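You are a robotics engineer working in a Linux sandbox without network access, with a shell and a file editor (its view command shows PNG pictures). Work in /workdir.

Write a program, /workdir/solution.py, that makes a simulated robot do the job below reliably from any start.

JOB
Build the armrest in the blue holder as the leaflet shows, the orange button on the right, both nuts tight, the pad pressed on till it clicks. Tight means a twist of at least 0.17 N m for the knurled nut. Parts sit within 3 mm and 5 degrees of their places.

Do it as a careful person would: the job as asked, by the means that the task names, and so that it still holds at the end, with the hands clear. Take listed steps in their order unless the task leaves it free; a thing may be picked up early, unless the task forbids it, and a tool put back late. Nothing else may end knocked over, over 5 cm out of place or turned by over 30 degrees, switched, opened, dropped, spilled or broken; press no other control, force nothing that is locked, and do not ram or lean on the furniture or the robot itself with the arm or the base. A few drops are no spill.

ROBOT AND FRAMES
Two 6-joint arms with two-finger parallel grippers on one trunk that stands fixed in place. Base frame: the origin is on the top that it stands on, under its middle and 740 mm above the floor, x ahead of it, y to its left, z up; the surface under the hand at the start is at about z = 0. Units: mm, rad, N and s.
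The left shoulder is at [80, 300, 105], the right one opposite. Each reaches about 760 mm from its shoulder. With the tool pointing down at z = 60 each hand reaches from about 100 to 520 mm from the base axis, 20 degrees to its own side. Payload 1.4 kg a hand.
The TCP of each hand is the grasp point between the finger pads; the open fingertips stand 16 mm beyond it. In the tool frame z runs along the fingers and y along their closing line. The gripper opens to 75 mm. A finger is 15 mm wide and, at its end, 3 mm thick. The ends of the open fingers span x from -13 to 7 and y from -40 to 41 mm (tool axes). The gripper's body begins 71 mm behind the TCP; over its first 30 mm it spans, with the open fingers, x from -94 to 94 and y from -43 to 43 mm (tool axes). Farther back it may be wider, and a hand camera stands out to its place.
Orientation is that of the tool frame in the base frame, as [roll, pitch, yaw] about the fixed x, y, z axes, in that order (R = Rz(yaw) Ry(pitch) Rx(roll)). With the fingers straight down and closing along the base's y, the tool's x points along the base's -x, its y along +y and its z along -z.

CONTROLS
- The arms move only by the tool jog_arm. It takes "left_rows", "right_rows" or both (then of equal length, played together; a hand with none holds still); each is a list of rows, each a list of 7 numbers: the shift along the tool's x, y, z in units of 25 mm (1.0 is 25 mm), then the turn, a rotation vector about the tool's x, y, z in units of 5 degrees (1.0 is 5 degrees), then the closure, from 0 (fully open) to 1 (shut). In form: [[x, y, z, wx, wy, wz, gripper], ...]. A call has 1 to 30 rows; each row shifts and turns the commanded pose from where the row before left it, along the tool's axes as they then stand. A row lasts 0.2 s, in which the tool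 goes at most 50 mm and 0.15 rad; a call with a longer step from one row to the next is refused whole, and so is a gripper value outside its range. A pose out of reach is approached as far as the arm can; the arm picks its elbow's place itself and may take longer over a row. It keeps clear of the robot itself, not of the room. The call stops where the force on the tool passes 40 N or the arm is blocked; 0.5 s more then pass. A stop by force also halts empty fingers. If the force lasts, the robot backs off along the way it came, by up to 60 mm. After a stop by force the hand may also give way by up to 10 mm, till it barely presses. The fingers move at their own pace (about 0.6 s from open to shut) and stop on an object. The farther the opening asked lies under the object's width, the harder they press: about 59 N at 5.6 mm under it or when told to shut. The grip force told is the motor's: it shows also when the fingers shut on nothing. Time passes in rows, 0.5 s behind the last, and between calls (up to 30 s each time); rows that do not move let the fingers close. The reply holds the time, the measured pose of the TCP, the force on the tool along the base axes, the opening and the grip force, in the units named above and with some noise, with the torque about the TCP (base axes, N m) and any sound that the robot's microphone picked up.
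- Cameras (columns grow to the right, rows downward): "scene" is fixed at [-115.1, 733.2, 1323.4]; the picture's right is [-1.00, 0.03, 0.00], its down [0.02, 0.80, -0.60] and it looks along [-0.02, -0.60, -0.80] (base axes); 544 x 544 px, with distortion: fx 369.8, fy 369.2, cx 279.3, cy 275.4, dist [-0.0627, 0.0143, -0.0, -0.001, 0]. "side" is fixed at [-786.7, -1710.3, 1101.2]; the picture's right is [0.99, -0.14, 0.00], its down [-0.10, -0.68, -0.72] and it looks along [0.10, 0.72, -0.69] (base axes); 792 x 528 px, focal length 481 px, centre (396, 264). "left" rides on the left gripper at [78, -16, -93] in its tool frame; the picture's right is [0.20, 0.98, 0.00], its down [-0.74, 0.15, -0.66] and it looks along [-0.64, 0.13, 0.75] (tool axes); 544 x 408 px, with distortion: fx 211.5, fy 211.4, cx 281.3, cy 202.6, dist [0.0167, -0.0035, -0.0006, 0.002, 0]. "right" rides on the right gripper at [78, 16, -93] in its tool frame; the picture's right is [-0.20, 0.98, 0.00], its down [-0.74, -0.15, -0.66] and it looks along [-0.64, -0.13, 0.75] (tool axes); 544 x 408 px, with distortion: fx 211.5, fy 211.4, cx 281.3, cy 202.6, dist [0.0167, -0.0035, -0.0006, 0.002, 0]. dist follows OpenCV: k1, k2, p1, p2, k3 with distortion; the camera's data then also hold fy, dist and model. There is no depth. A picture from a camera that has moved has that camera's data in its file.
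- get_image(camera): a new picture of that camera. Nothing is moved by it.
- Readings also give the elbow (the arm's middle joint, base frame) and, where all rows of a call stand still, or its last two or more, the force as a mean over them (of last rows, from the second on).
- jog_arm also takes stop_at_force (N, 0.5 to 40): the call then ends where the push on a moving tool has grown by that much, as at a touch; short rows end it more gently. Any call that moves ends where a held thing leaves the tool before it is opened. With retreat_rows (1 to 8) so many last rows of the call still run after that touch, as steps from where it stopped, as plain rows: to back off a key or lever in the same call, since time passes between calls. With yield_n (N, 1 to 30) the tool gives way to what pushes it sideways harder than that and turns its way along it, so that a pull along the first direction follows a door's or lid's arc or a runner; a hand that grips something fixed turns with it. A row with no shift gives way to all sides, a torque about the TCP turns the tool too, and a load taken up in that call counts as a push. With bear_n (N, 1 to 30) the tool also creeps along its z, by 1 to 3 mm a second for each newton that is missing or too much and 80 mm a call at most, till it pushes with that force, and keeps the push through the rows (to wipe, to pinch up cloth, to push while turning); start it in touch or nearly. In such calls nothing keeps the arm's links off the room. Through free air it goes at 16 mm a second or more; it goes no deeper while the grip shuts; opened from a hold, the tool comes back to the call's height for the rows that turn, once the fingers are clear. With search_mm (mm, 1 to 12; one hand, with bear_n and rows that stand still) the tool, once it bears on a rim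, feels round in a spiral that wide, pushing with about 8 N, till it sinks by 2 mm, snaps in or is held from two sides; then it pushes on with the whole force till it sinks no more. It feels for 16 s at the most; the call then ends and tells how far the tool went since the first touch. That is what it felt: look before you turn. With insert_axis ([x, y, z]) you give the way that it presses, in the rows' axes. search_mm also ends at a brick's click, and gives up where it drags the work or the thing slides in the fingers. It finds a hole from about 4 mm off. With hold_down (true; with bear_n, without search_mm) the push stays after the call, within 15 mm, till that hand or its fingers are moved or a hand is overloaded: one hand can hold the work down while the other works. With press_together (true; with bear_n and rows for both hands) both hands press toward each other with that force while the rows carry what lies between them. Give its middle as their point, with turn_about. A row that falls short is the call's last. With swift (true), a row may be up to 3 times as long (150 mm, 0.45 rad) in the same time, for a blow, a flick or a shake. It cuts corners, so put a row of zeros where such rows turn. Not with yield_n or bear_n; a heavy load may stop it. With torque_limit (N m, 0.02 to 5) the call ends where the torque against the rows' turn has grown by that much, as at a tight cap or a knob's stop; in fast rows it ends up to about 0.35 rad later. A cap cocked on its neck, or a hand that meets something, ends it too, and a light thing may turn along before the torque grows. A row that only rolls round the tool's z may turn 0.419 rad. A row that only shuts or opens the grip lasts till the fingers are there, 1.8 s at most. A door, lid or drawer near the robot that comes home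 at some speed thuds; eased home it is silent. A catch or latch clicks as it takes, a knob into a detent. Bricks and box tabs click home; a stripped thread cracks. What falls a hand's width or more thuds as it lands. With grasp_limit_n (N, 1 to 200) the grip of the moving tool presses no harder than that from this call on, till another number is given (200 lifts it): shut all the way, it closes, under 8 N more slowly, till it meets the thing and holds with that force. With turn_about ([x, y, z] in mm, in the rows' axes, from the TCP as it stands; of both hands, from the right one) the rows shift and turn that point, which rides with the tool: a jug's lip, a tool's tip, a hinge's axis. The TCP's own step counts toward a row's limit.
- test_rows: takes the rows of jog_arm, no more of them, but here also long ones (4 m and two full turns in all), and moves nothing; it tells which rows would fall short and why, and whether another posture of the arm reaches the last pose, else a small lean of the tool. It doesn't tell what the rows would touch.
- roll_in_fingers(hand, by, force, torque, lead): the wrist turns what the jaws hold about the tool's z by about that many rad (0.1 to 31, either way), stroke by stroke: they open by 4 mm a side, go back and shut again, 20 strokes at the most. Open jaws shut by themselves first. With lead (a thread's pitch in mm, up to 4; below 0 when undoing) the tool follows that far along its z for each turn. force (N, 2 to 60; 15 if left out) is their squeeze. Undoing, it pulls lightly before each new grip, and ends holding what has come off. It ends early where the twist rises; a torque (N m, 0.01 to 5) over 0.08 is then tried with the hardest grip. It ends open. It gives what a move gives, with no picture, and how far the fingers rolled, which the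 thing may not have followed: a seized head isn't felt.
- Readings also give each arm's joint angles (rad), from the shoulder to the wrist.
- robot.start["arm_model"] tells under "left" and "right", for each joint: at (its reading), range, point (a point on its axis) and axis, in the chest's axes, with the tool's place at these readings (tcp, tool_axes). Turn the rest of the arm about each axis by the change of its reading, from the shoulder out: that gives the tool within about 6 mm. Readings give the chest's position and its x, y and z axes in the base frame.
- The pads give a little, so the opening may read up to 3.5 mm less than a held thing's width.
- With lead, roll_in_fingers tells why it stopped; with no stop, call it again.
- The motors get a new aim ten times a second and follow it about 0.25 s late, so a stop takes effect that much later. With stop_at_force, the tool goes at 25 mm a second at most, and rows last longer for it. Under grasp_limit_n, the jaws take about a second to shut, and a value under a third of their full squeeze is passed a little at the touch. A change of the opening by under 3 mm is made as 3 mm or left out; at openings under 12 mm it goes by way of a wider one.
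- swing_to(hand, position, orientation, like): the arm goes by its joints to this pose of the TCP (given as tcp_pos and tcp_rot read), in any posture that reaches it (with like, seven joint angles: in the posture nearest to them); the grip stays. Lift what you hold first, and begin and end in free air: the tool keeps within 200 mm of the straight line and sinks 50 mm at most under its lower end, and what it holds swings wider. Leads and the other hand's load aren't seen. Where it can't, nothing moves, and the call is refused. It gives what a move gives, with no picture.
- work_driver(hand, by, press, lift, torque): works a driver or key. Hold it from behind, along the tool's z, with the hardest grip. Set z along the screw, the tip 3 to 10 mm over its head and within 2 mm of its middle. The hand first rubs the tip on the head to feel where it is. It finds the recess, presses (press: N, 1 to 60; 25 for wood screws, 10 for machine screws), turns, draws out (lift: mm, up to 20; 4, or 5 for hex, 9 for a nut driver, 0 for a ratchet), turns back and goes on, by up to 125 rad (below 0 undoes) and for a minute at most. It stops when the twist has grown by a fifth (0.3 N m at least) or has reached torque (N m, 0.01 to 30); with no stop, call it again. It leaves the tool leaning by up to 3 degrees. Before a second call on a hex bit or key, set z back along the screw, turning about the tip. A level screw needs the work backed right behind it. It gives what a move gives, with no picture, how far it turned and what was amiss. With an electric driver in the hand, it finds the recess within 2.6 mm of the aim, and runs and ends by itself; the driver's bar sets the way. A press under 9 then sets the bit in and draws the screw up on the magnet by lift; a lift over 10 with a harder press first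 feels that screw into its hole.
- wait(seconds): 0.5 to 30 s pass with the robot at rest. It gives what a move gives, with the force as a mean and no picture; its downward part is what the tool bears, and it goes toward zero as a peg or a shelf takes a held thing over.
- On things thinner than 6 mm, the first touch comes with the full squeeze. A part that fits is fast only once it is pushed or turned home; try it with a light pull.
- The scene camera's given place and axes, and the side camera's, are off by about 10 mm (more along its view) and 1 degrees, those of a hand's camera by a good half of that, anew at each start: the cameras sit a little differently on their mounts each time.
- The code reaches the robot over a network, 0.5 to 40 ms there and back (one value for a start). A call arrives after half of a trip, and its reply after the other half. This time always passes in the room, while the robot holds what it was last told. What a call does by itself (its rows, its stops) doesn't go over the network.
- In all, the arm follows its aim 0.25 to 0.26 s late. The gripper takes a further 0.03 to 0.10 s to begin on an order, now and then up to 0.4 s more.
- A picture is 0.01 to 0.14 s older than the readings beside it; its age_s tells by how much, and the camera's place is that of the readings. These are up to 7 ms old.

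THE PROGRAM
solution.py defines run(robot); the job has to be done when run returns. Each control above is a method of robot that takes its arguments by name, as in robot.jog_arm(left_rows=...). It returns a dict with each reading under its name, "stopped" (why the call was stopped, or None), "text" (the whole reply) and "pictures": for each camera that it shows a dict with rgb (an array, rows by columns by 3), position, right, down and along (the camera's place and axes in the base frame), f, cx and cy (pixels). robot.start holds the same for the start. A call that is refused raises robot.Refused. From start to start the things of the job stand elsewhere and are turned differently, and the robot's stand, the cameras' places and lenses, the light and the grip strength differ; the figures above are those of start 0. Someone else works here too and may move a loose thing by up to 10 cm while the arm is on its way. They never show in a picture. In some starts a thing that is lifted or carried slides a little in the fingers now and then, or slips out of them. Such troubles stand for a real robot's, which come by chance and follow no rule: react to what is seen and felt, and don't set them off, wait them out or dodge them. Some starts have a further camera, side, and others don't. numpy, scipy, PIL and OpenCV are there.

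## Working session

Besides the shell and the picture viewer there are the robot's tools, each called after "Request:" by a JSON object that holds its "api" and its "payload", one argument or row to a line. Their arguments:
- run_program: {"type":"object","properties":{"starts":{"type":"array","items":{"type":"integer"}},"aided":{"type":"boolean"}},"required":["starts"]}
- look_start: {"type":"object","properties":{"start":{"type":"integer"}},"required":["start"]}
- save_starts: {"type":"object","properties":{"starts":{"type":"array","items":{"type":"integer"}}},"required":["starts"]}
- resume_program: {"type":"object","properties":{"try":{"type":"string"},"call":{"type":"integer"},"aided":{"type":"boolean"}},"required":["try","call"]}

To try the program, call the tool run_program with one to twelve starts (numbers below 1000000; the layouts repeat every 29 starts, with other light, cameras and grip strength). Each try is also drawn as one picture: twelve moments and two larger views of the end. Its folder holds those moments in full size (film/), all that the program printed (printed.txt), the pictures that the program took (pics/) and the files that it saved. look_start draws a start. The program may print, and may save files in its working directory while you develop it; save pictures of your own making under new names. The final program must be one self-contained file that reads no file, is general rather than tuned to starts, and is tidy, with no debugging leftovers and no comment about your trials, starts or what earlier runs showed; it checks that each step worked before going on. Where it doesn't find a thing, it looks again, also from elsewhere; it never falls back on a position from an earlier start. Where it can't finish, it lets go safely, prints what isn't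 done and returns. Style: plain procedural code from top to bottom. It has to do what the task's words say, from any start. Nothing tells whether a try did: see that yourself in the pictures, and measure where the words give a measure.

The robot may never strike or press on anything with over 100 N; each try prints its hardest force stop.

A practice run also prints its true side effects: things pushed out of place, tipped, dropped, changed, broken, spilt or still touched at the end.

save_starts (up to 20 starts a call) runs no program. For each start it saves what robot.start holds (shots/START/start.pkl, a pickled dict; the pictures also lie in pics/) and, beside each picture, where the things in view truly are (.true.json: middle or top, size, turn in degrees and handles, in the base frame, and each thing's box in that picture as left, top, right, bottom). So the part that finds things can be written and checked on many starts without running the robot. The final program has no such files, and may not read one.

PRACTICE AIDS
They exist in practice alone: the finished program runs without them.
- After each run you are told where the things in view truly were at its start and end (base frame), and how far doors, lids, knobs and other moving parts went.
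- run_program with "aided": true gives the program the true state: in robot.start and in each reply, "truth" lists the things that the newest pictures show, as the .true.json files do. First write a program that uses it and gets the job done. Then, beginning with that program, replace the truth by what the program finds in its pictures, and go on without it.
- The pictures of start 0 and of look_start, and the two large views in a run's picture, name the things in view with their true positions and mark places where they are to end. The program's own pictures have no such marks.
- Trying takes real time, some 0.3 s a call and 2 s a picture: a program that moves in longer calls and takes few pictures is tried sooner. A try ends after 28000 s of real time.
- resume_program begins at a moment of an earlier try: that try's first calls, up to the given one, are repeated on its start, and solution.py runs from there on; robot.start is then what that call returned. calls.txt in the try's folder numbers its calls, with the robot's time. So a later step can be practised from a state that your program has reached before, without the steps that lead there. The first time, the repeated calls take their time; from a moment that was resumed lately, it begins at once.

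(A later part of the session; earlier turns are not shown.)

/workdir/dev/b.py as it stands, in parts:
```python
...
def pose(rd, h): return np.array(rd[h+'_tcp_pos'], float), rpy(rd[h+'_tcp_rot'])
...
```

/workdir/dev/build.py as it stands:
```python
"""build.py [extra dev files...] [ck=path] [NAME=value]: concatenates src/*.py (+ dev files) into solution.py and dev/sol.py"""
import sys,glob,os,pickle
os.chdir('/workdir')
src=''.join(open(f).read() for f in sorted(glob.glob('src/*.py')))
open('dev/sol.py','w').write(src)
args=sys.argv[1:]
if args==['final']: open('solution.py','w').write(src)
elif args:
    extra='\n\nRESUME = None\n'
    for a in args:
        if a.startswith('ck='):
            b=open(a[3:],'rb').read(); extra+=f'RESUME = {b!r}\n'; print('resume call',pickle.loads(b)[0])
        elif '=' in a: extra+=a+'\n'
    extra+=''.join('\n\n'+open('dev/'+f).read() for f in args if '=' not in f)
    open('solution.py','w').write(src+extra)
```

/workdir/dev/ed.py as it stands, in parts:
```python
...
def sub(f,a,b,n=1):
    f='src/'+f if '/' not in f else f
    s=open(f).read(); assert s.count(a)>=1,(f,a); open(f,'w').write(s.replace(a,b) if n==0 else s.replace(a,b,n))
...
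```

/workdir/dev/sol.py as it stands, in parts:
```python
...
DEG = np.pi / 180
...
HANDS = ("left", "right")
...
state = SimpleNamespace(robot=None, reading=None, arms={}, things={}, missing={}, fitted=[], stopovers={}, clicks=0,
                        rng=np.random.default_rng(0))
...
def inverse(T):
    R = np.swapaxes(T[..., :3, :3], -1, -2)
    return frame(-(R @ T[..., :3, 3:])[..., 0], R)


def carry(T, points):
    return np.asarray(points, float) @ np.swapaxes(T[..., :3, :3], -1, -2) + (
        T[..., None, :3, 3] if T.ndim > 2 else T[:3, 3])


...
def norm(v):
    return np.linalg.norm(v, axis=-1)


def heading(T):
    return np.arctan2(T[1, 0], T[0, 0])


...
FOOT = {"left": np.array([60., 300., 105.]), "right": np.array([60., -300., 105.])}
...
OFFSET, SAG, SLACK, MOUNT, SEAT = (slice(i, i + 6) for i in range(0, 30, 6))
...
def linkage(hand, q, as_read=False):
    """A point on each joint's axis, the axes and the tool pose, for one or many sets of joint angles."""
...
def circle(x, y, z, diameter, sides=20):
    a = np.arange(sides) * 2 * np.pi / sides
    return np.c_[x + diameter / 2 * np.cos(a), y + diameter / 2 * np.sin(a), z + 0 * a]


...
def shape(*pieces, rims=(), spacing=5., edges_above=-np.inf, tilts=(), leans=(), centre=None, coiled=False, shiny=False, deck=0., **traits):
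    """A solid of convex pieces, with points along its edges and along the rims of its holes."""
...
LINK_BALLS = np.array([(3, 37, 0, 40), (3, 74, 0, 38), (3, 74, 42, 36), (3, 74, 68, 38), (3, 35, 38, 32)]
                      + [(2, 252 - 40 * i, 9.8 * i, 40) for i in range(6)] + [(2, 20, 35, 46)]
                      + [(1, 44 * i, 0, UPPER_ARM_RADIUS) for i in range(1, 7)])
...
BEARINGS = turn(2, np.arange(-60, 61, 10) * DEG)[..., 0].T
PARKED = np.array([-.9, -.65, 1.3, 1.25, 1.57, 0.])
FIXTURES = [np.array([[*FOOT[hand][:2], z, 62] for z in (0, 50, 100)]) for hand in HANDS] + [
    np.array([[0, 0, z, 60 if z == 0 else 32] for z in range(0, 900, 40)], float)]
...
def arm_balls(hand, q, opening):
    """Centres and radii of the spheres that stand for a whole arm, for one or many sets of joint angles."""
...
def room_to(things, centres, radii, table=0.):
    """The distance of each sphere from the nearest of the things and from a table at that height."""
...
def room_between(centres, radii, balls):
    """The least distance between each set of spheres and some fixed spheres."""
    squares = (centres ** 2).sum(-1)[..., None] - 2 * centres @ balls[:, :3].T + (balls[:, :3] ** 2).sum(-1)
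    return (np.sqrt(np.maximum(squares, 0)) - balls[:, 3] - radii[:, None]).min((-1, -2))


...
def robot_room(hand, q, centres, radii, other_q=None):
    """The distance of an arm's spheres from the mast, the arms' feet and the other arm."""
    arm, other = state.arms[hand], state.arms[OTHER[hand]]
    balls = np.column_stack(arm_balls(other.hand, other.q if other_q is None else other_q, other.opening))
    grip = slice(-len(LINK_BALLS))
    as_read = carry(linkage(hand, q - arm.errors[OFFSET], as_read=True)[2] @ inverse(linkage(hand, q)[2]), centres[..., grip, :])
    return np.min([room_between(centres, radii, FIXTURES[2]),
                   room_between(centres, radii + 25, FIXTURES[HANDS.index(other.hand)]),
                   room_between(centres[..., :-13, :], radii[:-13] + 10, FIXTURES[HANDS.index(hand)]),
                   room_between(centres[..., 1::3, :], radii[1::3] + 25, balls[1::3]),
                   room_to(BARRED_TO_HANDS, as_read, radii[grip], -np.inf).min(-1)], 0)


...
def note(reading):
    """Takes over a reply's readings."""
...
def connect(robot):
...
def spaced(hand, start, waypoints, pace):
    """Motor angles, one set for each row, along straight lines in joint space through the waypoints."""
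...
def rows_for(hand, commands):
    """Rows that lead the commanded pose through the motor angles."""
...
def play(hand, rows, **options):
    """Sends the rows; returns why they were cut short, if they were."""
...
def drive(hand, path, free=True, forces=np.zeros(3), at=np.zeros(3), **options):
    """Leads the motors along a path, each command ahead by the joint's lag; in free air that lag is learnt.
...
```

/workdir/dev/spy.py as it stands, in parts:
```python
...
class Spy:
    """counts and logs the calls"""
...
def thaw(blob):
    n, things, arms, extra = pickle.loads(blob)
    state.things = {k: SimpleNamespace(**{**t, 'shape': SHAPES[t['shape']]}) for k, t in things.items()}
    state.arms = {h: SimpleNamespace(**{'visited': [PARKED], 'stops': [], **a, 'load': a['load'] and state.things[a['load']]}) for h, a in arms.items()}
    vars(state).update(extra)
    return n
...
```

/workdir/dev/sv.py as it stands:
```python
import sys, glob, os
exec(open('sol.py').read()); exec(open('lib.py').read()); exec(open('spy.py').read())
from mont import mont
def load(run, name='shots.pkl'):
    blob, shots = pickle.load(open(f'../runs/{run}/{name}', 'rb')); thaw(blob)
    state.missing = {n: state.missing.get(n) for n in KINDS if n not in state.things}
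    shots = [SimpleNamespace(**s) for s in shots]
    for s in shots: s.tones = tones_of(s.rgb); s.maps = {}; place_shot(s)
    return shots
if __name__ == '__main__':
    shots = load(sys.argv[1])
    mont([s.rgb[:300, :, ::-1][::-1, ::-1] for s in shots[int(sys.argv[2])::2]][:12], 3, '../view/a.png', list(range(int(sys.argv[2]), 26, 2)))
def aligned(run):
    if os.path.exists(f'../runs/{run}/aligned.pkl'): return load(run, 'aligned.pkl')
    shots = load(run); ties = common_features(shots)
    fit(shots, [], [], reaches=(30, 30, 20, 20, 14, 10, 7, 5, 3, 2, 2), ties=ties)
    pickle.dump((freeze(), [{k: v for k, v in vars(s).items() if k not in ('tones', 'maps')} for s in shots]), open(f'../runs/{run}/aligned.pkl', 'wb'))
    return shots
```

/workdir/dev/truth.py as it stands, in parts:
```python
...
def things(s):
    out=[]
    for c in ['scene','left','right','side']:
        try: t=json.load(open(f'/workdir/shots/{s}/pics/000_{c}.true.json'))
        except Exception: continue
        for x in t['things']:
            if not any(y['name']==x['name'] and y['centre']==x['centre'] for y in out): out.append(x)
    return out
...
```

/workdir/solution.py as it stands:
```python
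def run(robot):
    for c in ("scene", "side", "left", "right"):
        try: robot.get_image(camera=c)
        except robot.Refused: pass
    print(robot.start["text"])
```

View /workdir/view/a.png

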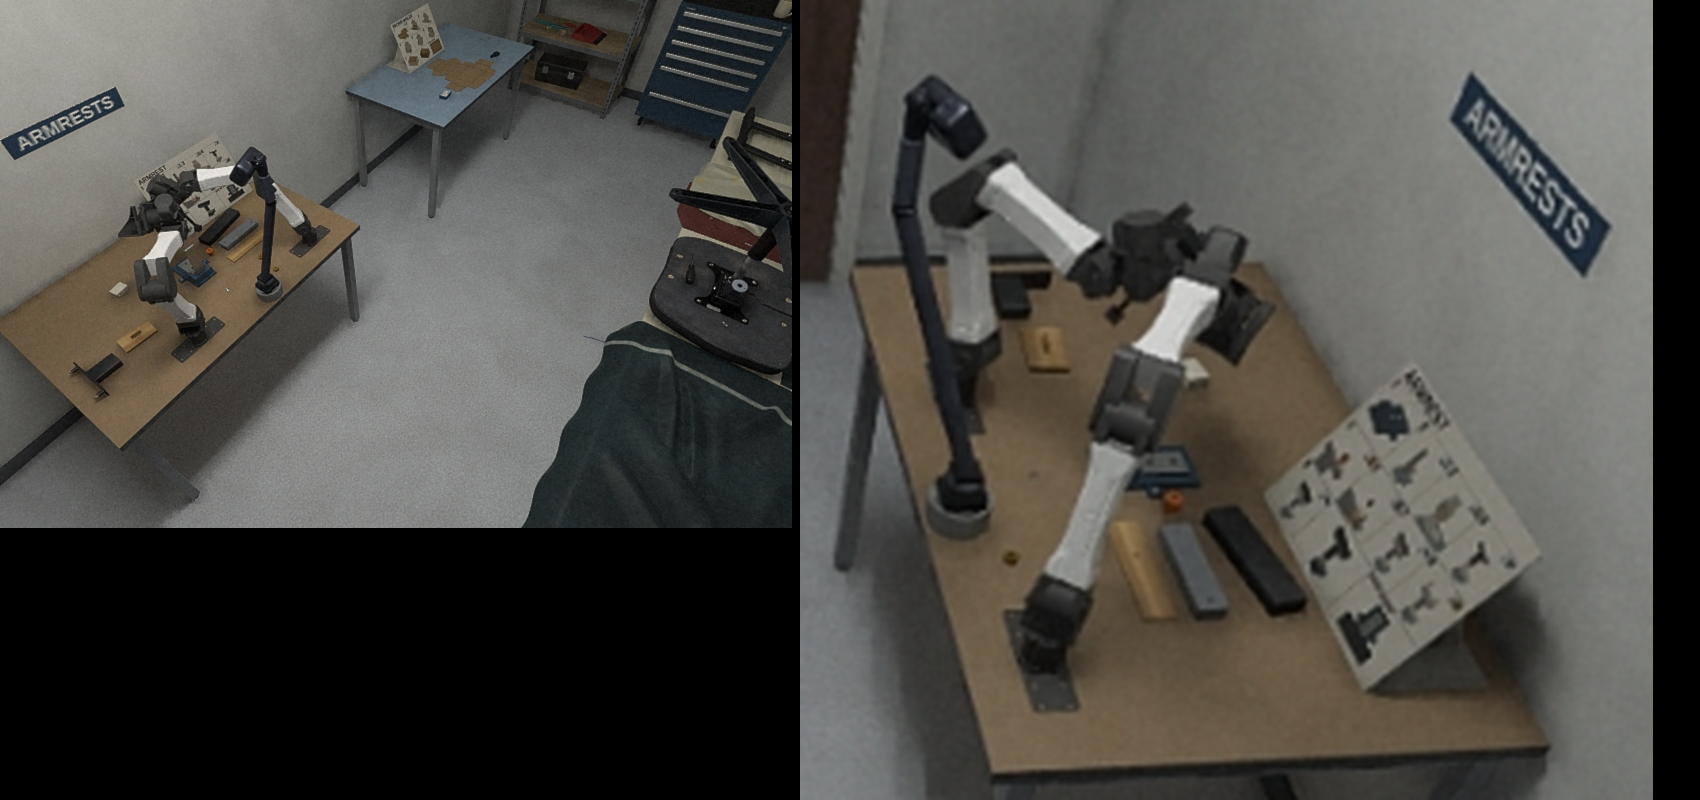

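```bash
cd /workdir/dev; cat > t.py <<'E'
import pickle, numpy as np, glob
np.set_printoptions(precision=3,suppress=True,linewidth=170)
for d in sorted(glob.glob('../runs/03[2-7]*')):
    try: L,F=pickle.load(open(d+'/log.pkl','rb'))
    except Exception as e: continue
    L=[x for x in L if x['name']=='jog_arm']
    out=[]
    for a,b,c in zip(L,L[1:],L[2:]):
        for h in ('left','right'):
            if h+'_rows' not in c['kw'] and h+'_rows' not in b['kw']:
                dq=np.subtract(c['r'][h+'_joint angles'],b['r'][h+'_joint angles'])
                out.append(abs(dq).max())
                if abs(dq).max()>.0055: print('  ',d[-12:],c['n'],h,dq, 'leant' in c['r']['text'])
    print(d,len(out),np.percentile(out,[50,90,99]) if out else '', [(x['n'],[l for l in x['r']['text'].split('\n') if 'leant' in l]) for x in L if 'leant' in x['r']['text']])
E
python t.py | cut -c1-400; grep -h "leant" ../runs/*/log.txt ../runs/*/printed.txt | cut -c1-100 | sort | uniq -c | head -30
```

```text
../runs/032_start118 80 [0.002 0.002 0.002] []
../runs/032_start121 487 [0.    0.002 0.003] []
../runs/032_start123 451 [0.    0.002 0.002] []
   032_start125 82 right [ 0.004 -0.002  0.     0.003 -0.002  0.009  0.004] False
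../runs/032_start125 602 [0.    0.002 0.002] []
../runs/032_start139 557 [0.    0.002 0.002] []
   032_start140 6 right [ 0.     0.     0.     0.002 -0.001  0.006  0.   ] True
   032_start140 132 left [ 0.     0.002  0.    -0.005  0.     0.011  0.   ] False
../runs/032_start140 64 [0.001 0.002 0.008] [(6, ['the left forearm leant on something, up to 39 N']), (8, ['the left forearm leant on something, up to 21 N'])]
../runs/033_start121 0  []
../runs/034_start121 36 [0.    0.002 0.002] []
   037_start121 100 left [ 0.    -0.004  0.     0.005 -0.007  0.     0.002] False
   037_start121 284 left [ 0.007  0.     0.     0.     0.    -0.002 -0.002] True
../runs/037_start121 116 [0.    0.002 0.007] [(284, ['the right forearm leant on something, up to 10 N']), (286, ['the right forearm leant on something, up to 8 N']), (294, ['the right forearm leant on something, up to 5 N']), (296, ['the right forearm leant on something, up to 4 N'])]
      1    SOUND 284 the right forearm leant on something, up to 10 N
      1    SOUND 286 the right forearm leant on something, up to 8 N
      1    SOUND 294 the right forearm leant on something, up to 5 N
      1    SOUND 296 the right forearm leant on something, up to 4 N
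      1    SOUND 6 the left forearm leant on something, up to 39 N
      1    SOUND 8 the left forearm leant on something, up to 21 N
      1 SOUND 6 the left forearm leant on something, up to 39 N / SOUND 8 the left forearm leant on somethin
      1 bracket does not go onto the holder. / SOUND 284 the right forearm leant on something, up to 10 N / 
```

```bash
cd /workdir; cat > dev/x_lean.py <<'E'
def run(robot):
    connect(Spy(robot))
    def go(hand, *qs):
        drive(hand, spaced(hand, state.arms[hand].motors, [np.array(q, float) for q in qs], .7))
        print(state.robot.n, hand, state.reading['left_joint angles'], state.reading['right_joint angles'])
    for hand in HANDS:
        play(hand, rows_for(hand, [state.arms[hand].motors - (0, .4, 0, 0, 0, 0)]))
        go(hand, PARKED)
    A, B = (1.0, .3, 1.07, .75, 1.8, .32), (1.363, .634, 1.03, .646, 1.878, .401)
    go('right', (.3, -.2, 1.2, .9, 1.7, .2), A); go('right', B)
    state.robot.get_image(camera='scene'); state.robot.get_image(camera='side')
    go('right', (1.39, .747, .949, .625, 1.84, .38)); go('right', A)
    go('left', (-1.3, .1, 1.0, 1.0, 1.57, 0))
    go('right', B); go('right', (1.39, .747, .949, .625, 1.84, .38)); go('right', A)
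E
python dev/build.py lib.py spy.py x_lean.py && echo ok
```

```text
ok
```

Request:
{"api": "run_program", "payload": {
  "starts": [121]
}}

```text
start 121: the program ran to its end; ended at 32 s after 14 calls; force stops 0; side effects: none; picture: runs/039_start121/film.png
truly, at the start (base frame, mm): arm bracket middle [511.0, 195.0, 83.0], turned 37.0 degrees; guide sleeve middle [167.0, 369.0, 20.0], turned 74.0 degrees; arm column middle [221.0, 478.0, 80.0], turned -171.0 degrees; height button middle [344.0, 0.0, 19.0], turned -101.0 degrees; head cover middle [330.0, -146.0, 13.0], turned -89.0 degrees; knurled nut middle [63.0, -97.0, 6.0], turned -57.0 degrees; arm pad middle [433.0, -129.0, 16.0], turned -79.0 degrees; column stand middle [246.0, 423.0, 16.0], turned -95.0 degrees; leaflet middle [605.0, -180.0, 133.0], turned -90.0 degrees; fittings board middle [256.0, -130.0, 6.0], turned -90.0 degrees
truly, at the end (base frame, mm): arm bracket middle [511.0, 195.0, 83.0], turned 37.0 degrees; guide sleeve middle [167.0, 369.0, 20.0], turned 74.0 degrees; arm column middle [221.0, 478.0, 80.0], turned -171.0 degrees; height button middle [344.0, 0.0, 19.0], turned -101.0 degrees; head cover middle [330.0, -146.0, 13.0], turned -89.0 degrees; knurled nut middle [63.0, -97.0, 6.0], turned -57.0 degrees; arm pad middle [433.0, -129.0, 16.0], turned -79.0 degrees; fittings board middle [256.0, -130.0, 6.0], turned -90.0 degrees; leaflet middle [605.0, -180.0, 133.0], turned -90.0 degrees; column stand middle [246.0, 423.0, 16.0], turned -95.0 degrees
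2 left [-0.913, -0.651, 0.0, 1.272, 1.229, 1.593, -0.003] [0.01, 0.454, 0.0, 1.286, 1.417, 1.557, 0.017]
4 right [-0.888, -0.649, 0.0, 1.269, 1.232, 1.609, -0.017] [-0.84, -0.674, 0.0, 1.314, 1.223, 1.634, -0.007]
5 right [-0.89, -0.649, 0.0, 1.267, 1.232, 1.609, -0.017] [1.002, 0.302, 0.0, 1.056, 0.768, 1.784, 0.318]
6 right [-0.89, -0.649, 0.0, 1.267, 1.23, 1.609, -0.017] [1.365, 0.625, 0.0, 1.052, 0.635, 1.866, 0.403]
9 right [-0.89, -0.649, 0.0, 1.267, 1.23, 1.609, -0.017] [1.395, 0.738, 0.0, 0.953, 0.621, 1.841, 0.389]
10 right [-0.89, -0.649, 0.0, 1.265, 1.23, 1.609, -0.017] [0.99, 0.314, 0.0, 1.056, 0.738, 1.801, 0.323]
11 left [-1.314, 0.099, 0.0, 1.019, 0.988, 1.531, -0.002] [0.988, 0.314, 0.0, 1.056, 0.742, 1.799, 0.323]
12 right [-1.304, 0.099, 0.0, 1.014, 0.988, 1.545, 0.0] [1.365, 0.63, 0.0, 1.037, 0.644, 1.871, 0.398]
13 right [-1.304, 0.099, 0.0, 1.014, 0.988, 1.545, 0.0] [1.389, 0.749, 0.0, 0.946, 0.627, 1.836, 0.38]
14 right [-1.304, 0.099, 0.0, 1.012, 0.988, 1.545, 0.0] [0.991, 0.312, 0.0, 1.056, 0.749, 1.799, 0.319]
```

```bash
cd /workdir/dev; cat > t.py <<'E'
exec(open('sol.py').read()); exec(open('lib.py').read()); exec(open('spy.py').read())
np.set_printoptions(precision=0,suppress=True,linewidth=170)
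thaw(open('../runs/037_start121/ck_column_held.pkl','rb').read())
L,F=pickle.load(open('../runs/037_start121/log.pkl','rb'))
for n,t in state.things.items(): print(n,t.pose[:3,3],round(heading(t.pose)/DEG),t.hand)
for x in L:
    if x['n'] in (284,286,289,290,294):
        note(x['r']); a=state.arms['right']; b=state.arms['left']
        c,r=arm_balls('right',a.q,a.opening); c2,r2=arm_balls('left',b.q,b.opening)
        D=norm(c[:,None]-c2)-r[:,None]-r2
        for k in np.argsort(D.ravel())[:2]:
            i,j=np.unravel_index(k,D.shape); print(x['n'],'R',i-len(c),c[i],r[i],'L',j-len(c2),c2[j],r2[j],round(D[i,j]))
        for n in ('bracket','sleeve','holder','stand'):
            room=room_to([state.things[n]],c,r,-np.inf); i=room.argmin(); print('    ',n,i-len(c),c[i],room[i].round())
E
OPENBLAS_NUM_THREADS=1 python t.py
```

```text
leaflet [ 601. -199.    3.] -2 None
holder [279.  92.   0.] -2 None
pad [ 431. -142.    0.] 99 None
wall [ 710. -203.    4.] -2 None
column [69. -3. 74.] 0 right
cover [ 327. -156.   -0.] 89 None
board [ 253. -138.   -0.] 88 None
stand [260. 416.  -0.] -96 None
bracket [279.  91.  12.] -1 None
button [345. -11.  -0.] 89 None
sleeve [280.  91.  60.] 89 None
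first nut [ 160. -114.    0.] 73 None
second nut [ 62. -99.   0.] 178 None
spring [149.  85.   0.] -116 None
284 R -15 [183. 220. 335.] 38.0 L -19 [ 96. 321. 387.] 22.0 84
284 R -19 [129. 151. 152.] 22.0 L -5 [ 32. 272. 175.] 50.0 85
     bracket -92 [218. 271. 138.] inf
     sleeve -92 [218. 271. 138.] inf
     holder -92 [218. 271. 138.] inf
     stand -92 [218. 271. 138.] inf
286 R -27 [167. 250. 170.] 18.0 L -6 [ 50. 292. 141.] 50.0 60
286 R -68 [171. 269. 146.] 10.5 L -6 [ 50. 292. 141.] 50.0 63
     bracket -92 [203. 296. 107.] inf
     sleeve -92 [203. 296. 107.] inf
     holder -92 [203. 296. 107.] inf
     stand -92 [203. 296. 107.] inf
289 R -27 [169. 254. 161.] 18.0 L -6 [ 50. 292. 141.] 50.0 59
289 R -68 [173. 272. 137.] 10.5 L -6 [ 50. 292. 141.] 50.0 64
     bracket -92 [204. 300.  97.] inf
     sleeve -92 [204. 300.  97.] inf
     holder -92 [204. 300.  97.] inf
     stand -92 [204. 300.  97.] inf
290 R -27 [172. 255. 149.] 18.0 L -6 [ 50. 292. 141.] 50.0 60
290 R -31 [182. 268. 165.] 18.0 L -6 [ 50. 292. 141.] 50.0 69
     bracket -92 [210. 299.  86.] inf
     sleeve -92 [210. 299.  86.] inf
     holder -92 [210. 299.  86.] inf
     stand -92 [210. 299.  86.] inf
294 R -15 [181. 253. 322.] 38.0 L -19 [ 96. 322. 388.] 22.0 67
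294 R -19 [127. 174. 143.] 22.0 L -5 [ 32. 272. 175.] 50.0 68
     bracket -92 [217. 292. 122.] inf
     sleeve -92 [217. 292. 122.] inf
     holder -92 [217. 292. 122.] inf
     stand -92 [217. 292. 122.] inf
```

```bash
cd /workdir; ls runs/039_start121/pics; python -c "
from PIL import Image
import glob
a=Image.open(glob.glob('runs/039_start121/pics/*scene.png')[0]); b=Image.open(glob.glob('runs/039_start121/pics/*side.png')[0])
c=Image.new('RGB',(1700,800)); c.paste(a.crop((60,100,340,350)).resize((896,800),Image.LANCZOS),(0,0)); c.paste(b.crop((330,100,530,300)).resize((800,800),Image.LANCZOS),(900,0)); c.save('view/a.png')"
```

```text
000_left.json
000_left.png
000_right.json
000_right.png
000_scene.json
000_scene.png
000_side.json
000_side.png
009_scene.json
009_scene.png
010_side.json
010_side.png
```

View /workdir/view/a.png

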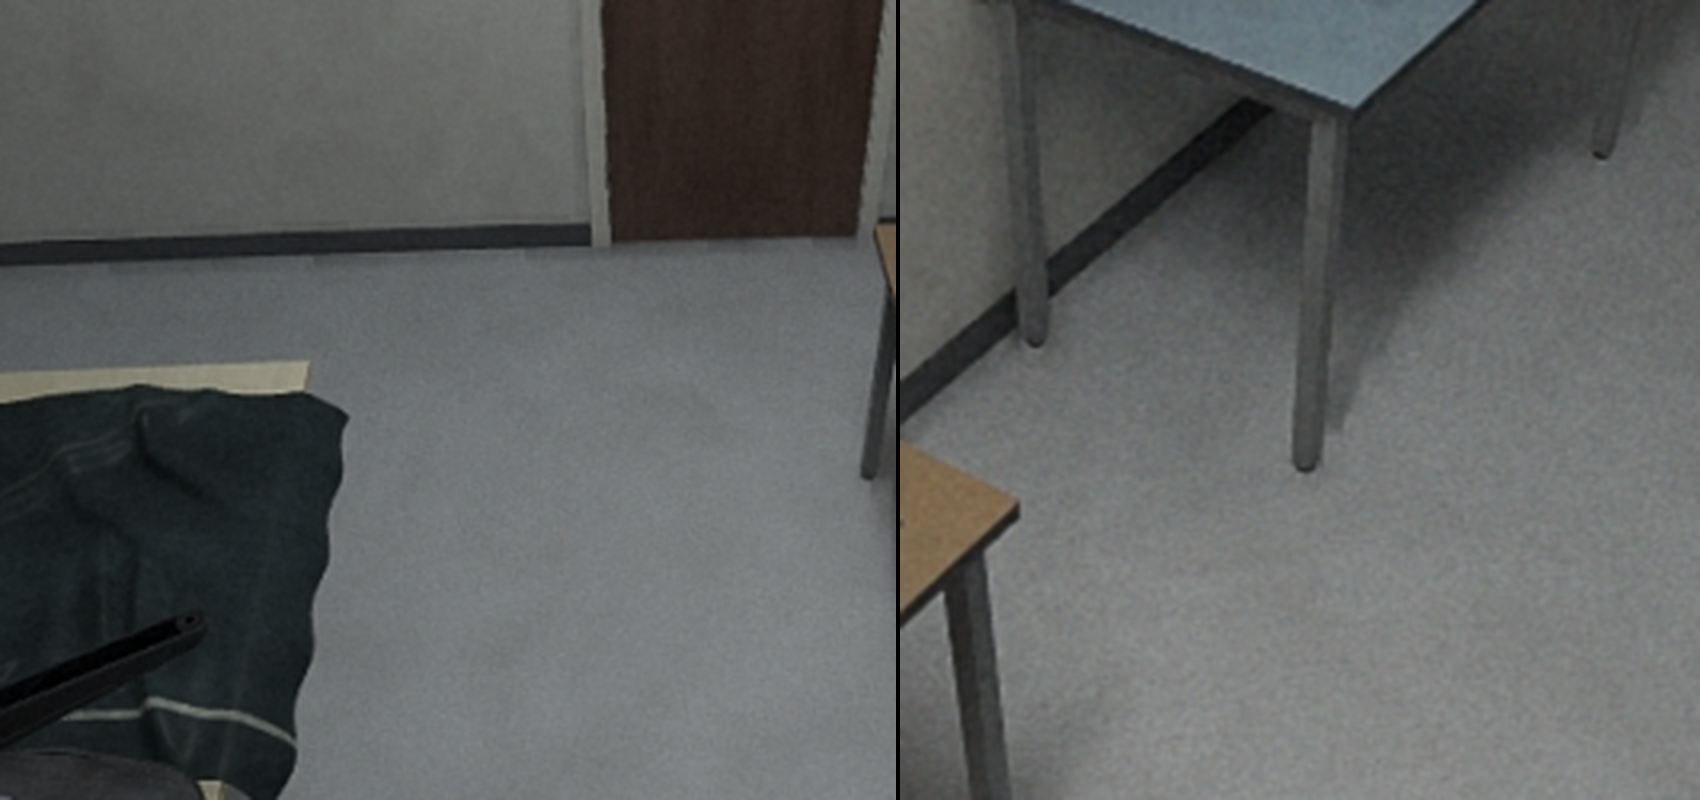

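```bash
cd /workdir; python -c "
from PIL import Image
import glob
b=Image.open('runs/039_start121/pics/009_scene.png'); a=Image.open('runs/039_start121/pics/010_side.png')
c=Image.new('RGB',(1400,650)); c.paste(a.crop((90,120,340,350)).resize((706,650),Image.LANCZOS),(0,0)); c.paste(b.crop((330,100,530,300)).resize((650,650),Image.LANCZOS),(720,0)); c.save('view/a.png')"
```

```text
(no output)
```

View /workdir/view/a.png

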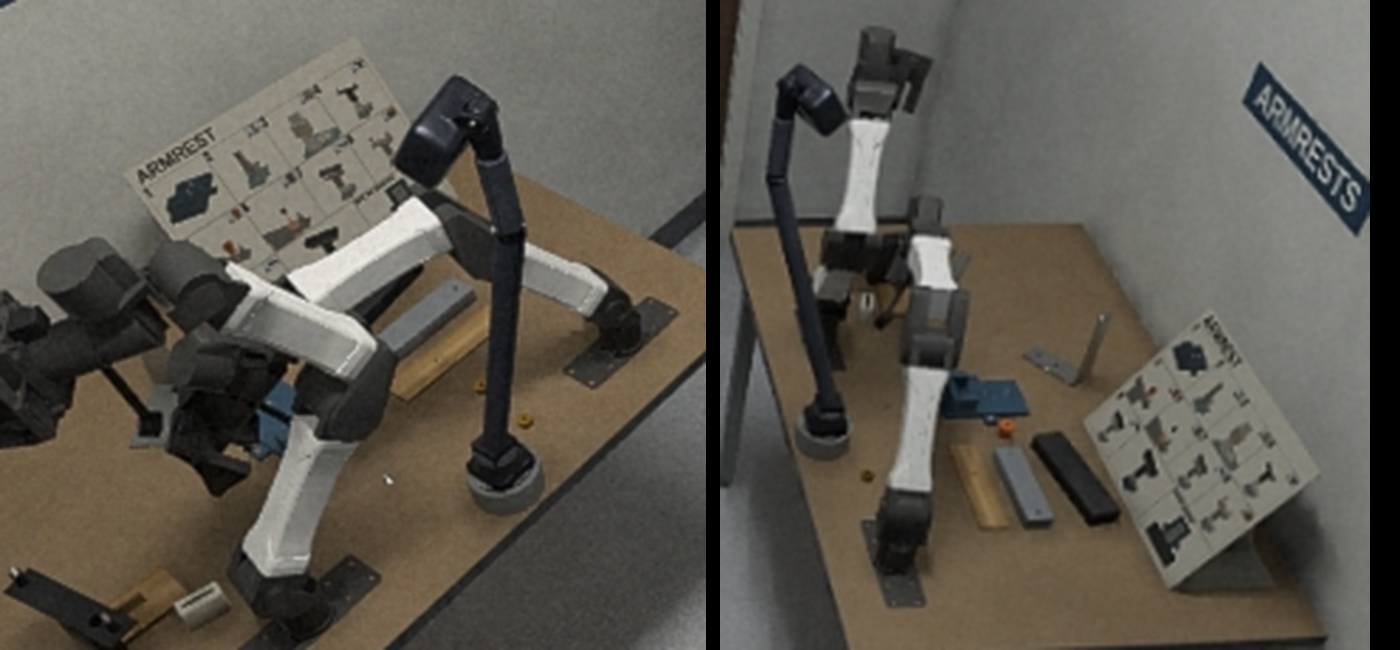

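```bash
cd /workdir; cat > dev/x_lean.py <<'E'
def run(robot):
    connect(Spy(robot))
    def go(hand, *qs):
        s = drive(hand, spaced(hand, state.arms[hand].motors, [np.array(q, float) for q in qs], .7))
        print(state.robot.n, hand, state.reading['left_joint angles'], state.reading['right_joint angles'])
        return s or 'leant' in state.reading['text']
    for hand in HANDS:
        state.arms[hand].closure = .225
        play(hand, rows_for(hand, [state.arms[hand].motors - (0, .4, 0, 0, 0, 0)]))
        go(hand, PARKED)
    go('left', (-.904, -.661, 1.283, 1.279, 1.581, .075))
    A, B = (1.0, .42, 1.07, .75, 1.8, .32), np.array((1.363, .634, 1.03, .646, 1.878, .401))
    go('right', (.3, -.2, 1.2, .9, 1.7, .2), A)
    for d in np.arange(0, .3, .04):
        if go('right', B + (d, 0, 0, 0, 0, 0)): break
    state.robot.get_image(camera='scene'); state.robot.get_image(camera='side')
    go('right', A)
E
python dev/build.py lib.py spy.py x_lean.py && echo ok
```

```text
ok
```

Request:
{"api": "run_program", "payload": {
  "starts": [121]
}}

```text
start 121: the program ran to its end; ended at 24 s after 12 calls; force stops 0; side effects: none; picture: runs/040_start121/film.png
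truly, at the start (base frame, mm): arm bracket middle [511.0, 195.0, 83.0], turned 37.0 degrees; guide sleeve middle [167.0, 369.0, 20.0], turned 74.0 degrees; arm column middle [221.0, 478.0, 80.0], turned -171.0 degrees; height button middle [344.0, 0.0, 19.0], turned -101.0 degrees; head cover middle [330.0, -146.0, 13.0], turned -89.0 degrees; knurled nut middle [63.0, -97.0, 6.0], turned -57.0 degrees; arm pad middle [433.0, -129.0, 16.0], turned -79.0 degrees; column stand middle [246.0, 423.0, 16.0], turned -95.0 degrees; leaflet middle [605.0, -180.0, 133.0], turned -90.0 degrees; fittings board middle [256.0, -130.0, 6.0], turned -90.0 degrees
truly, at the end (base frame, mm): arm bracket middle [511.0, 195.0, 83.0], turned 37.0 degrees; guide sleeve middle [167.0, 369.0, 20.0], turned 74.0 degrees; arm column middle [221.0, 478.0, 80.0], turned -171.0 degrees; height button middle [344.0, 0.0, 19.0], turned -101.0 degrees; head cover middle [330.0, -146.0, 13.0], turned -89.0 degrees; knurled nut middle [63.0, -97.0, 6.0], turned -57.0 degrees; arm pad middle [433.0, -129.0, 16.0], turned -79.0 degrees; fittings board middle [256.0, -130.0, 6.0], turned -90.0 degrees; column stand middle [246.0, 423.0, 16.0], turned -95.0 degrees; leaflet middle [605.0, -180.0, 133.0], turned -90.0 degrees
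2 left [-0.913, -0.653, 0.0, 1.276, 1.227, 1.592, -0.003] [0.01, 0.454, 0.0, 1.286, 1.417, 1.557, 0.017]
4 right [-0.916, -0.653, 0.0, 1.274, 1.227, 1.578, -0.007] [-0.831, -0.668, 0.0, 1.314, 1.225, 1.635, -0.003]
5 left [-0.831, -0.654, 0.0, 1.271, 1.278, 1.614, 0.091] [-0.831, -0.67, 0.0, 1.314, 1.222, 1.646, -0.003]
6 right [-0.833, -0.654, 0.0, 1.272, 1.279, 1.616, 0.093] [0.998, 0.405, 0.0, 1.079, 0.745, 1.782, 0.314]
7 right [-0.833, -0.654, 0.0, 1.272, 1.281, 1.616, 0.094] [1.37, 0.635, 0.0, 1.016, 0.656, 1.866, 0.403]
8 right [-0.833, -0.654, 0.0, 1.272, 1.281, 1.616, 0.094] [1.405, 0.635, 0.0, 1.011, 0.653, 1.88, 0.401]
   SOUND 9 the right forearm leant on something, up to 5 N
9 right [-0.833, -0.658, 0.0, 1.272, 1.281, 1.616, 0.093] [1.412, 0.637, 0.0, 1.021, 0.648, 1.876, 0.401]
   SOUND 12 the right forearm leant on something, up to 5 N
12 right [-0.833, -0.658, 0.0, 1.272, 1.281, 1.616, 0.094] [0.981, 0.433, 0.0, 1.091, 0.724, 1.798, 0.316]
```

```bash
cd /workdir; python -c "
from PIL import Image
import glob
b=Image.open(sorted(glob.glob('runs/040_start121/pics/*_scene.png'))[-1]); a=Image.open(sorted(glob.glob('runs/040_start121/pics/*_side.png'))[-1])
c=Image.new('RGB',(1500,750)); c.paste(a.crop((70,160,240,330)).resize((750,750),Image.LANCZOS),(0,0)); c.paste(b.crop((335,100,455,220)).resize((750,750),Image.LANCZOS),(750,0)); c=c.point(lambda v:255*(v/255)**.65); c.save('view/a.png')"
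```

```text
(no output)
```

View /workdir/view/a.png

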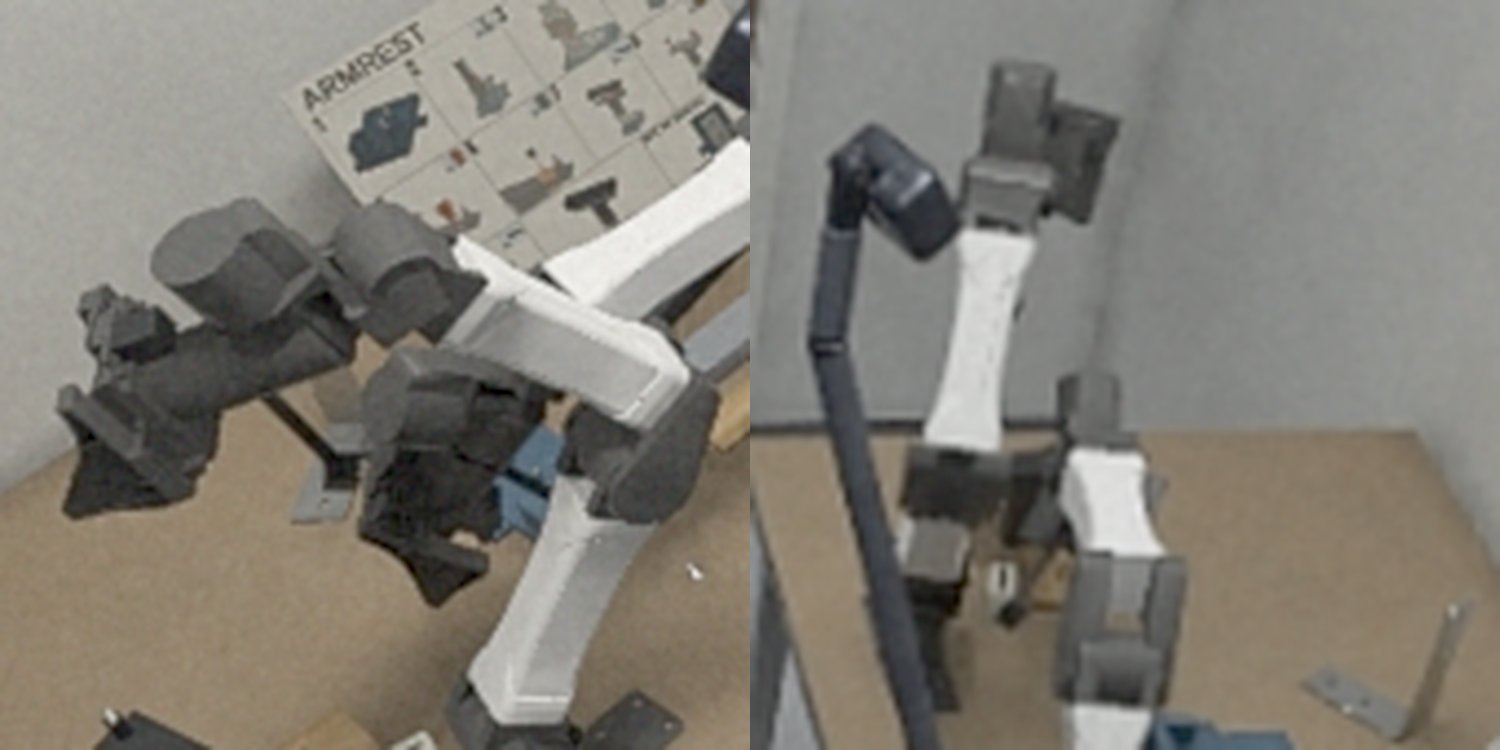

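```bash
cd /workdir/dev; cat > t.py <<'E'
exec(open('sol.py').read()); exec(open('lib.py').read()); exec(open('spy.py').read())
import json,glob
thaw(open('../runs/037_start121/ck_column_held.pkl','rb').read())
Q={'left':np.array([-0.833, -0.658, 1.272, 1.281, 1.616, 0.093]),'right':np.array([1.412, 0.637, 1.021, 0.648, 1.876, 0.401])}
for h in HANDS: print(h,state.arms[h].errors[OFFSET]/DEG,state.arms[h].errors[SEAT])
ims=[]
for cam,box in (('side',(70,160,240,330)),('scene',(335,100,455,220))):
    f=sorted(glob.glob(f'../runs/040_start121/pics/*_{cam}.png'))[-1]; j=json.load(open(f[:-3]+'json'))
    im=cv2.imread(f)[box[1]:box[3],box[0]:box[2]]; s=800/im.shape[0]
    im=(255*(cv2.resize(im,(800,800),interpolation=cv2.INTER_CUBIC)/255)**.65).astype(np.uint8)
    R=np.array([j['right'],j['down'],j['along']]); K=np.array([[j['f'],0,j['cx']],[0,j.get('fy',j['f']),j['cy']],[0,0,1.]])
    for h,col in (('left',(0,255,0)),('right',(0,0,255))):
        q=Q[h]+state.arms[h].errors[OFFSET]; c,r=arm_balls(h,q,58)
        p=(c-j['position'])@R.T; uv=cv2.projectPoints(p,np.zeros(3),np.zeros(3),K,np.array(j.get('dist',[0]*5),float))[0][:,0]
        for k in range(len(c)):
            if r[k]>12: cv2.circle(im,tuple(((uv[k]+.5-box[:2])*s).round().astype(int)),int(r[k]/p[k,2]*j['f']*s),col,1,cv2.LINE_AA)
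    ims.append(im)
cv2.imwrite('../view/a.png',np.hstack(ims))
E
OPENBLAS_NUM_THREADS=1 python t.py
```

```text
left [ 2.3   0.48 -0.48 -3.69  0.98 -3.07] [-5.25 -2.25  0.75  0.01 -0.02 -0.  ]
right [-1.77  0.9   0.7   2.37  0.89 -1.45] [ 4.47  2.24 -1.02  0.   -0.03 -0.  ]
```

View /workdir/view/a.png

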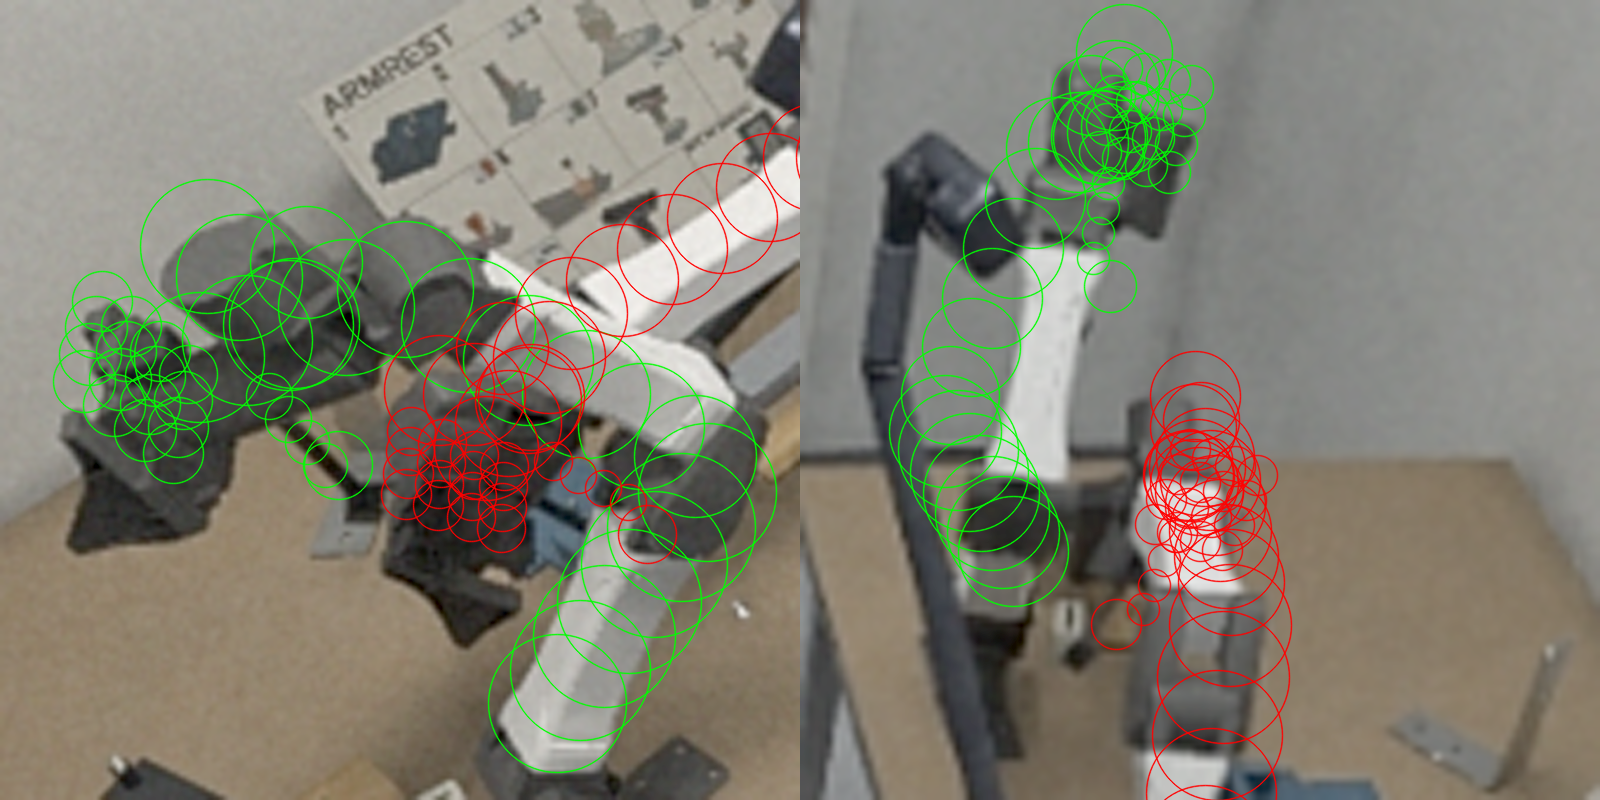

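```bash
cd /workdir/dev; cat ed.py; cat > e.py <<'E'
from ed import *
sub('d_arm', 'PARKED = np.array([-.9, -.65, 1.3, 1.25, 1.57, 0.])', 'PARKED = np.array([-1., -.55, 1.72, 1.35, 1.57, 0.])\nWRIST_OFF_AXIS = 65.  # any nearer to the first joint\'s axis, and the tool\'s pose no longer tells where the elbow is')
sub('d_arm', '''    grip = slice(-len(LINK_BALLS))
    as_read = carry(linkage(hand, q - arm.errors[OFFSET], as_read=True)[2] @ inverse(linkage(hand, q)[2]), centres[..., grip, :])
    return np.min([room_between(centres, radii, FIXTURES[2]),''', '''    grip, (points, _, tool) = slice(-len(LINK_BALLS)), linkage(hand, q)
    as_read = carry(linkage(hand, q - arm.errors[OFFSET], as_read=True)[2] @ inverse(tool), centres[..., grip, :])
    return np.min([room_between(centres, radii, FIXTURES[2]), norm(points[..., 4, :2] - FOOT[hand][:2]) - WRIST_OFF_AXIS,''')
sub('d_arm', "the mast, the arms' feet and the other arm", "the mast, the arms' feet, its own axis and the other arm")
E
python e.py; python build.py; cat feas.py | head -40
```

```text
import os; os.chdir('/workdir')
def sub(f,a,b,n=1):
    f='src/'+f if '/' not in f else f
    s=open(f).read(); assert s.count(a)>=1,(f,a); open(f,'w').write(s.replace(a,b) if n==0 else s.replace(a,b,n))
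def swap(f,start,end,new):
    f='src/'+f if '/' not in f else f
    s=open(f).read(); a=s.index(start); b=s.index(end,a+1) if end else len(s); open(f,'w').write(s[:a]+new+s[b:])
from sv import *
import resource
def load_state(run):
    for f in ('found.pkl','ck_survey.pkl'):
        p=f'../runs/{run}/{f}'
        if os.path.exists(p):
            b=open(p,'rb').read()
            thaw(b if f[0]=='c' else pickle.loads(b)[0]); break
    state.missing={}; state.fitted=[]; state.stopovers={}
    for a in state.arms.values(): a.q=PARKED
if __name__=='__main__':
  for run in sys.argv[1:]:
    load_state(run); out=[]; T0=time.process_time()
    for name,step in STEPS.items():
        txt=name[:3]+':'
        if name not in state.things: out.append(txt+'-'); continue
        for k in range(6):
            ob=in_the_way(name); n=ob or name; st=STEPS[n]
            try: m=plan_move(state.things[n],*approach_of(n),scene_at(n) if ob else [])
            except Trouble as e: txt+='NONE('+str(e)[:7]+')'; break
            txt+=(f'[{ob}]' if ob else '')+f"{m.hand[0]}{m.cost:.0f}"
            if m.goal is None: txt+=f"w{m.width:.0f}x{carry(m.hold,(0,0,6))[0]:.0f}l{np.degrees(np.arccos(-m.hold[2,2])):.0f}"; break
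            state.things[n].pose=m.goal; txt+='>'
        state.things[name].pose=seat_of(name); state.fitted.append(name)
        if 'nut' in name:
            try: p=plan_strokes(state.things[name]); txt+=f'/{p.hand[0]}{p.sweep/DEG:.0f}'
            except Trouble: txt+='/NONE'
        out.append(txt)
    print(int(run.split('start')[1])%29,state.things['holder'].pose[:2,3].round(),' '.join(out),f'{time.process_time()-T0:.0f}s',resource.getrusage(resource.RUSAGE_SELF).ru_maxrss//1024,flush=True)Traceback (most recent call last):
  File "/workdir/dev/e.py", line 2, in <module>
    sub('d_arm', 'PARKED = np.array([-.9, -.65, 1.3, 1.25, 1.57, 0.])', 'PARKED = np.array([-1., -.55, 1.72, 1.35, 1.57, 0.])\nWRIST_OFF_AXIS = 65.  # any nearer to the first joint\'s axis, and the tool\'s pose no longer tells where the elbow is')
    ~~~^^^^^^^^^^^^^^^^^^^^^^^^^^^^^^^^^^^^^^^^^^^^^^^^^^^^^^^^^^^^^^^^^^^^^^^^^^^^^^^^^^^^^^^^^^^^^^^^^^^^^^^^^^^^^^^^^^^^^^^^^^^^^^^^^^^^^^^^^^^^^^^^^^^^^^^^^^^^^^^^^^^^^^^^^^^^^^^^^^^^^^^^^^^^^^^^^^^^^^^^^^^^^^^^^^^^^^^^^^^^^^^^^^^^^^^^^^^^^^^^
  File "/workdir/dev/ed.py", line 4, in sub
    s=open(f).read(); assert s.count(a)>=1,(f,a); open(f,'w').write(s.replace(a,b) if n==0 else s.replace(a,b,n))
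      ~~~~^^^
FileNotFoundError: [Errno 2] No such file or directory: 'src/d_arm'
```

```bash
cd /workdir/dev; sed -i "s|f='src/'+f if '/' not in f else f|f='src/'+f.removesuffix('.py')+'.py' if '/' not in f else f|" ed.py; python e.py && cd .. && python dev/build.py lib.py spy.py x_job.py && python -c "import ast;ast.parse(open('solution.py').read())" && grep -n "WRIST_OFF" solution.py
```

```text
343:WRIST_OFF_AXIS = 65.  # any nearer to the first joint's axis, and the tool's pose no longer tells where the elbow is
396:    return np.min([room_between(centres, radii, FIXTURES[2]), norm(points[..., 4, :2] - FOOT[hand][:2]) - WRIST_OFF_AXIS,
```

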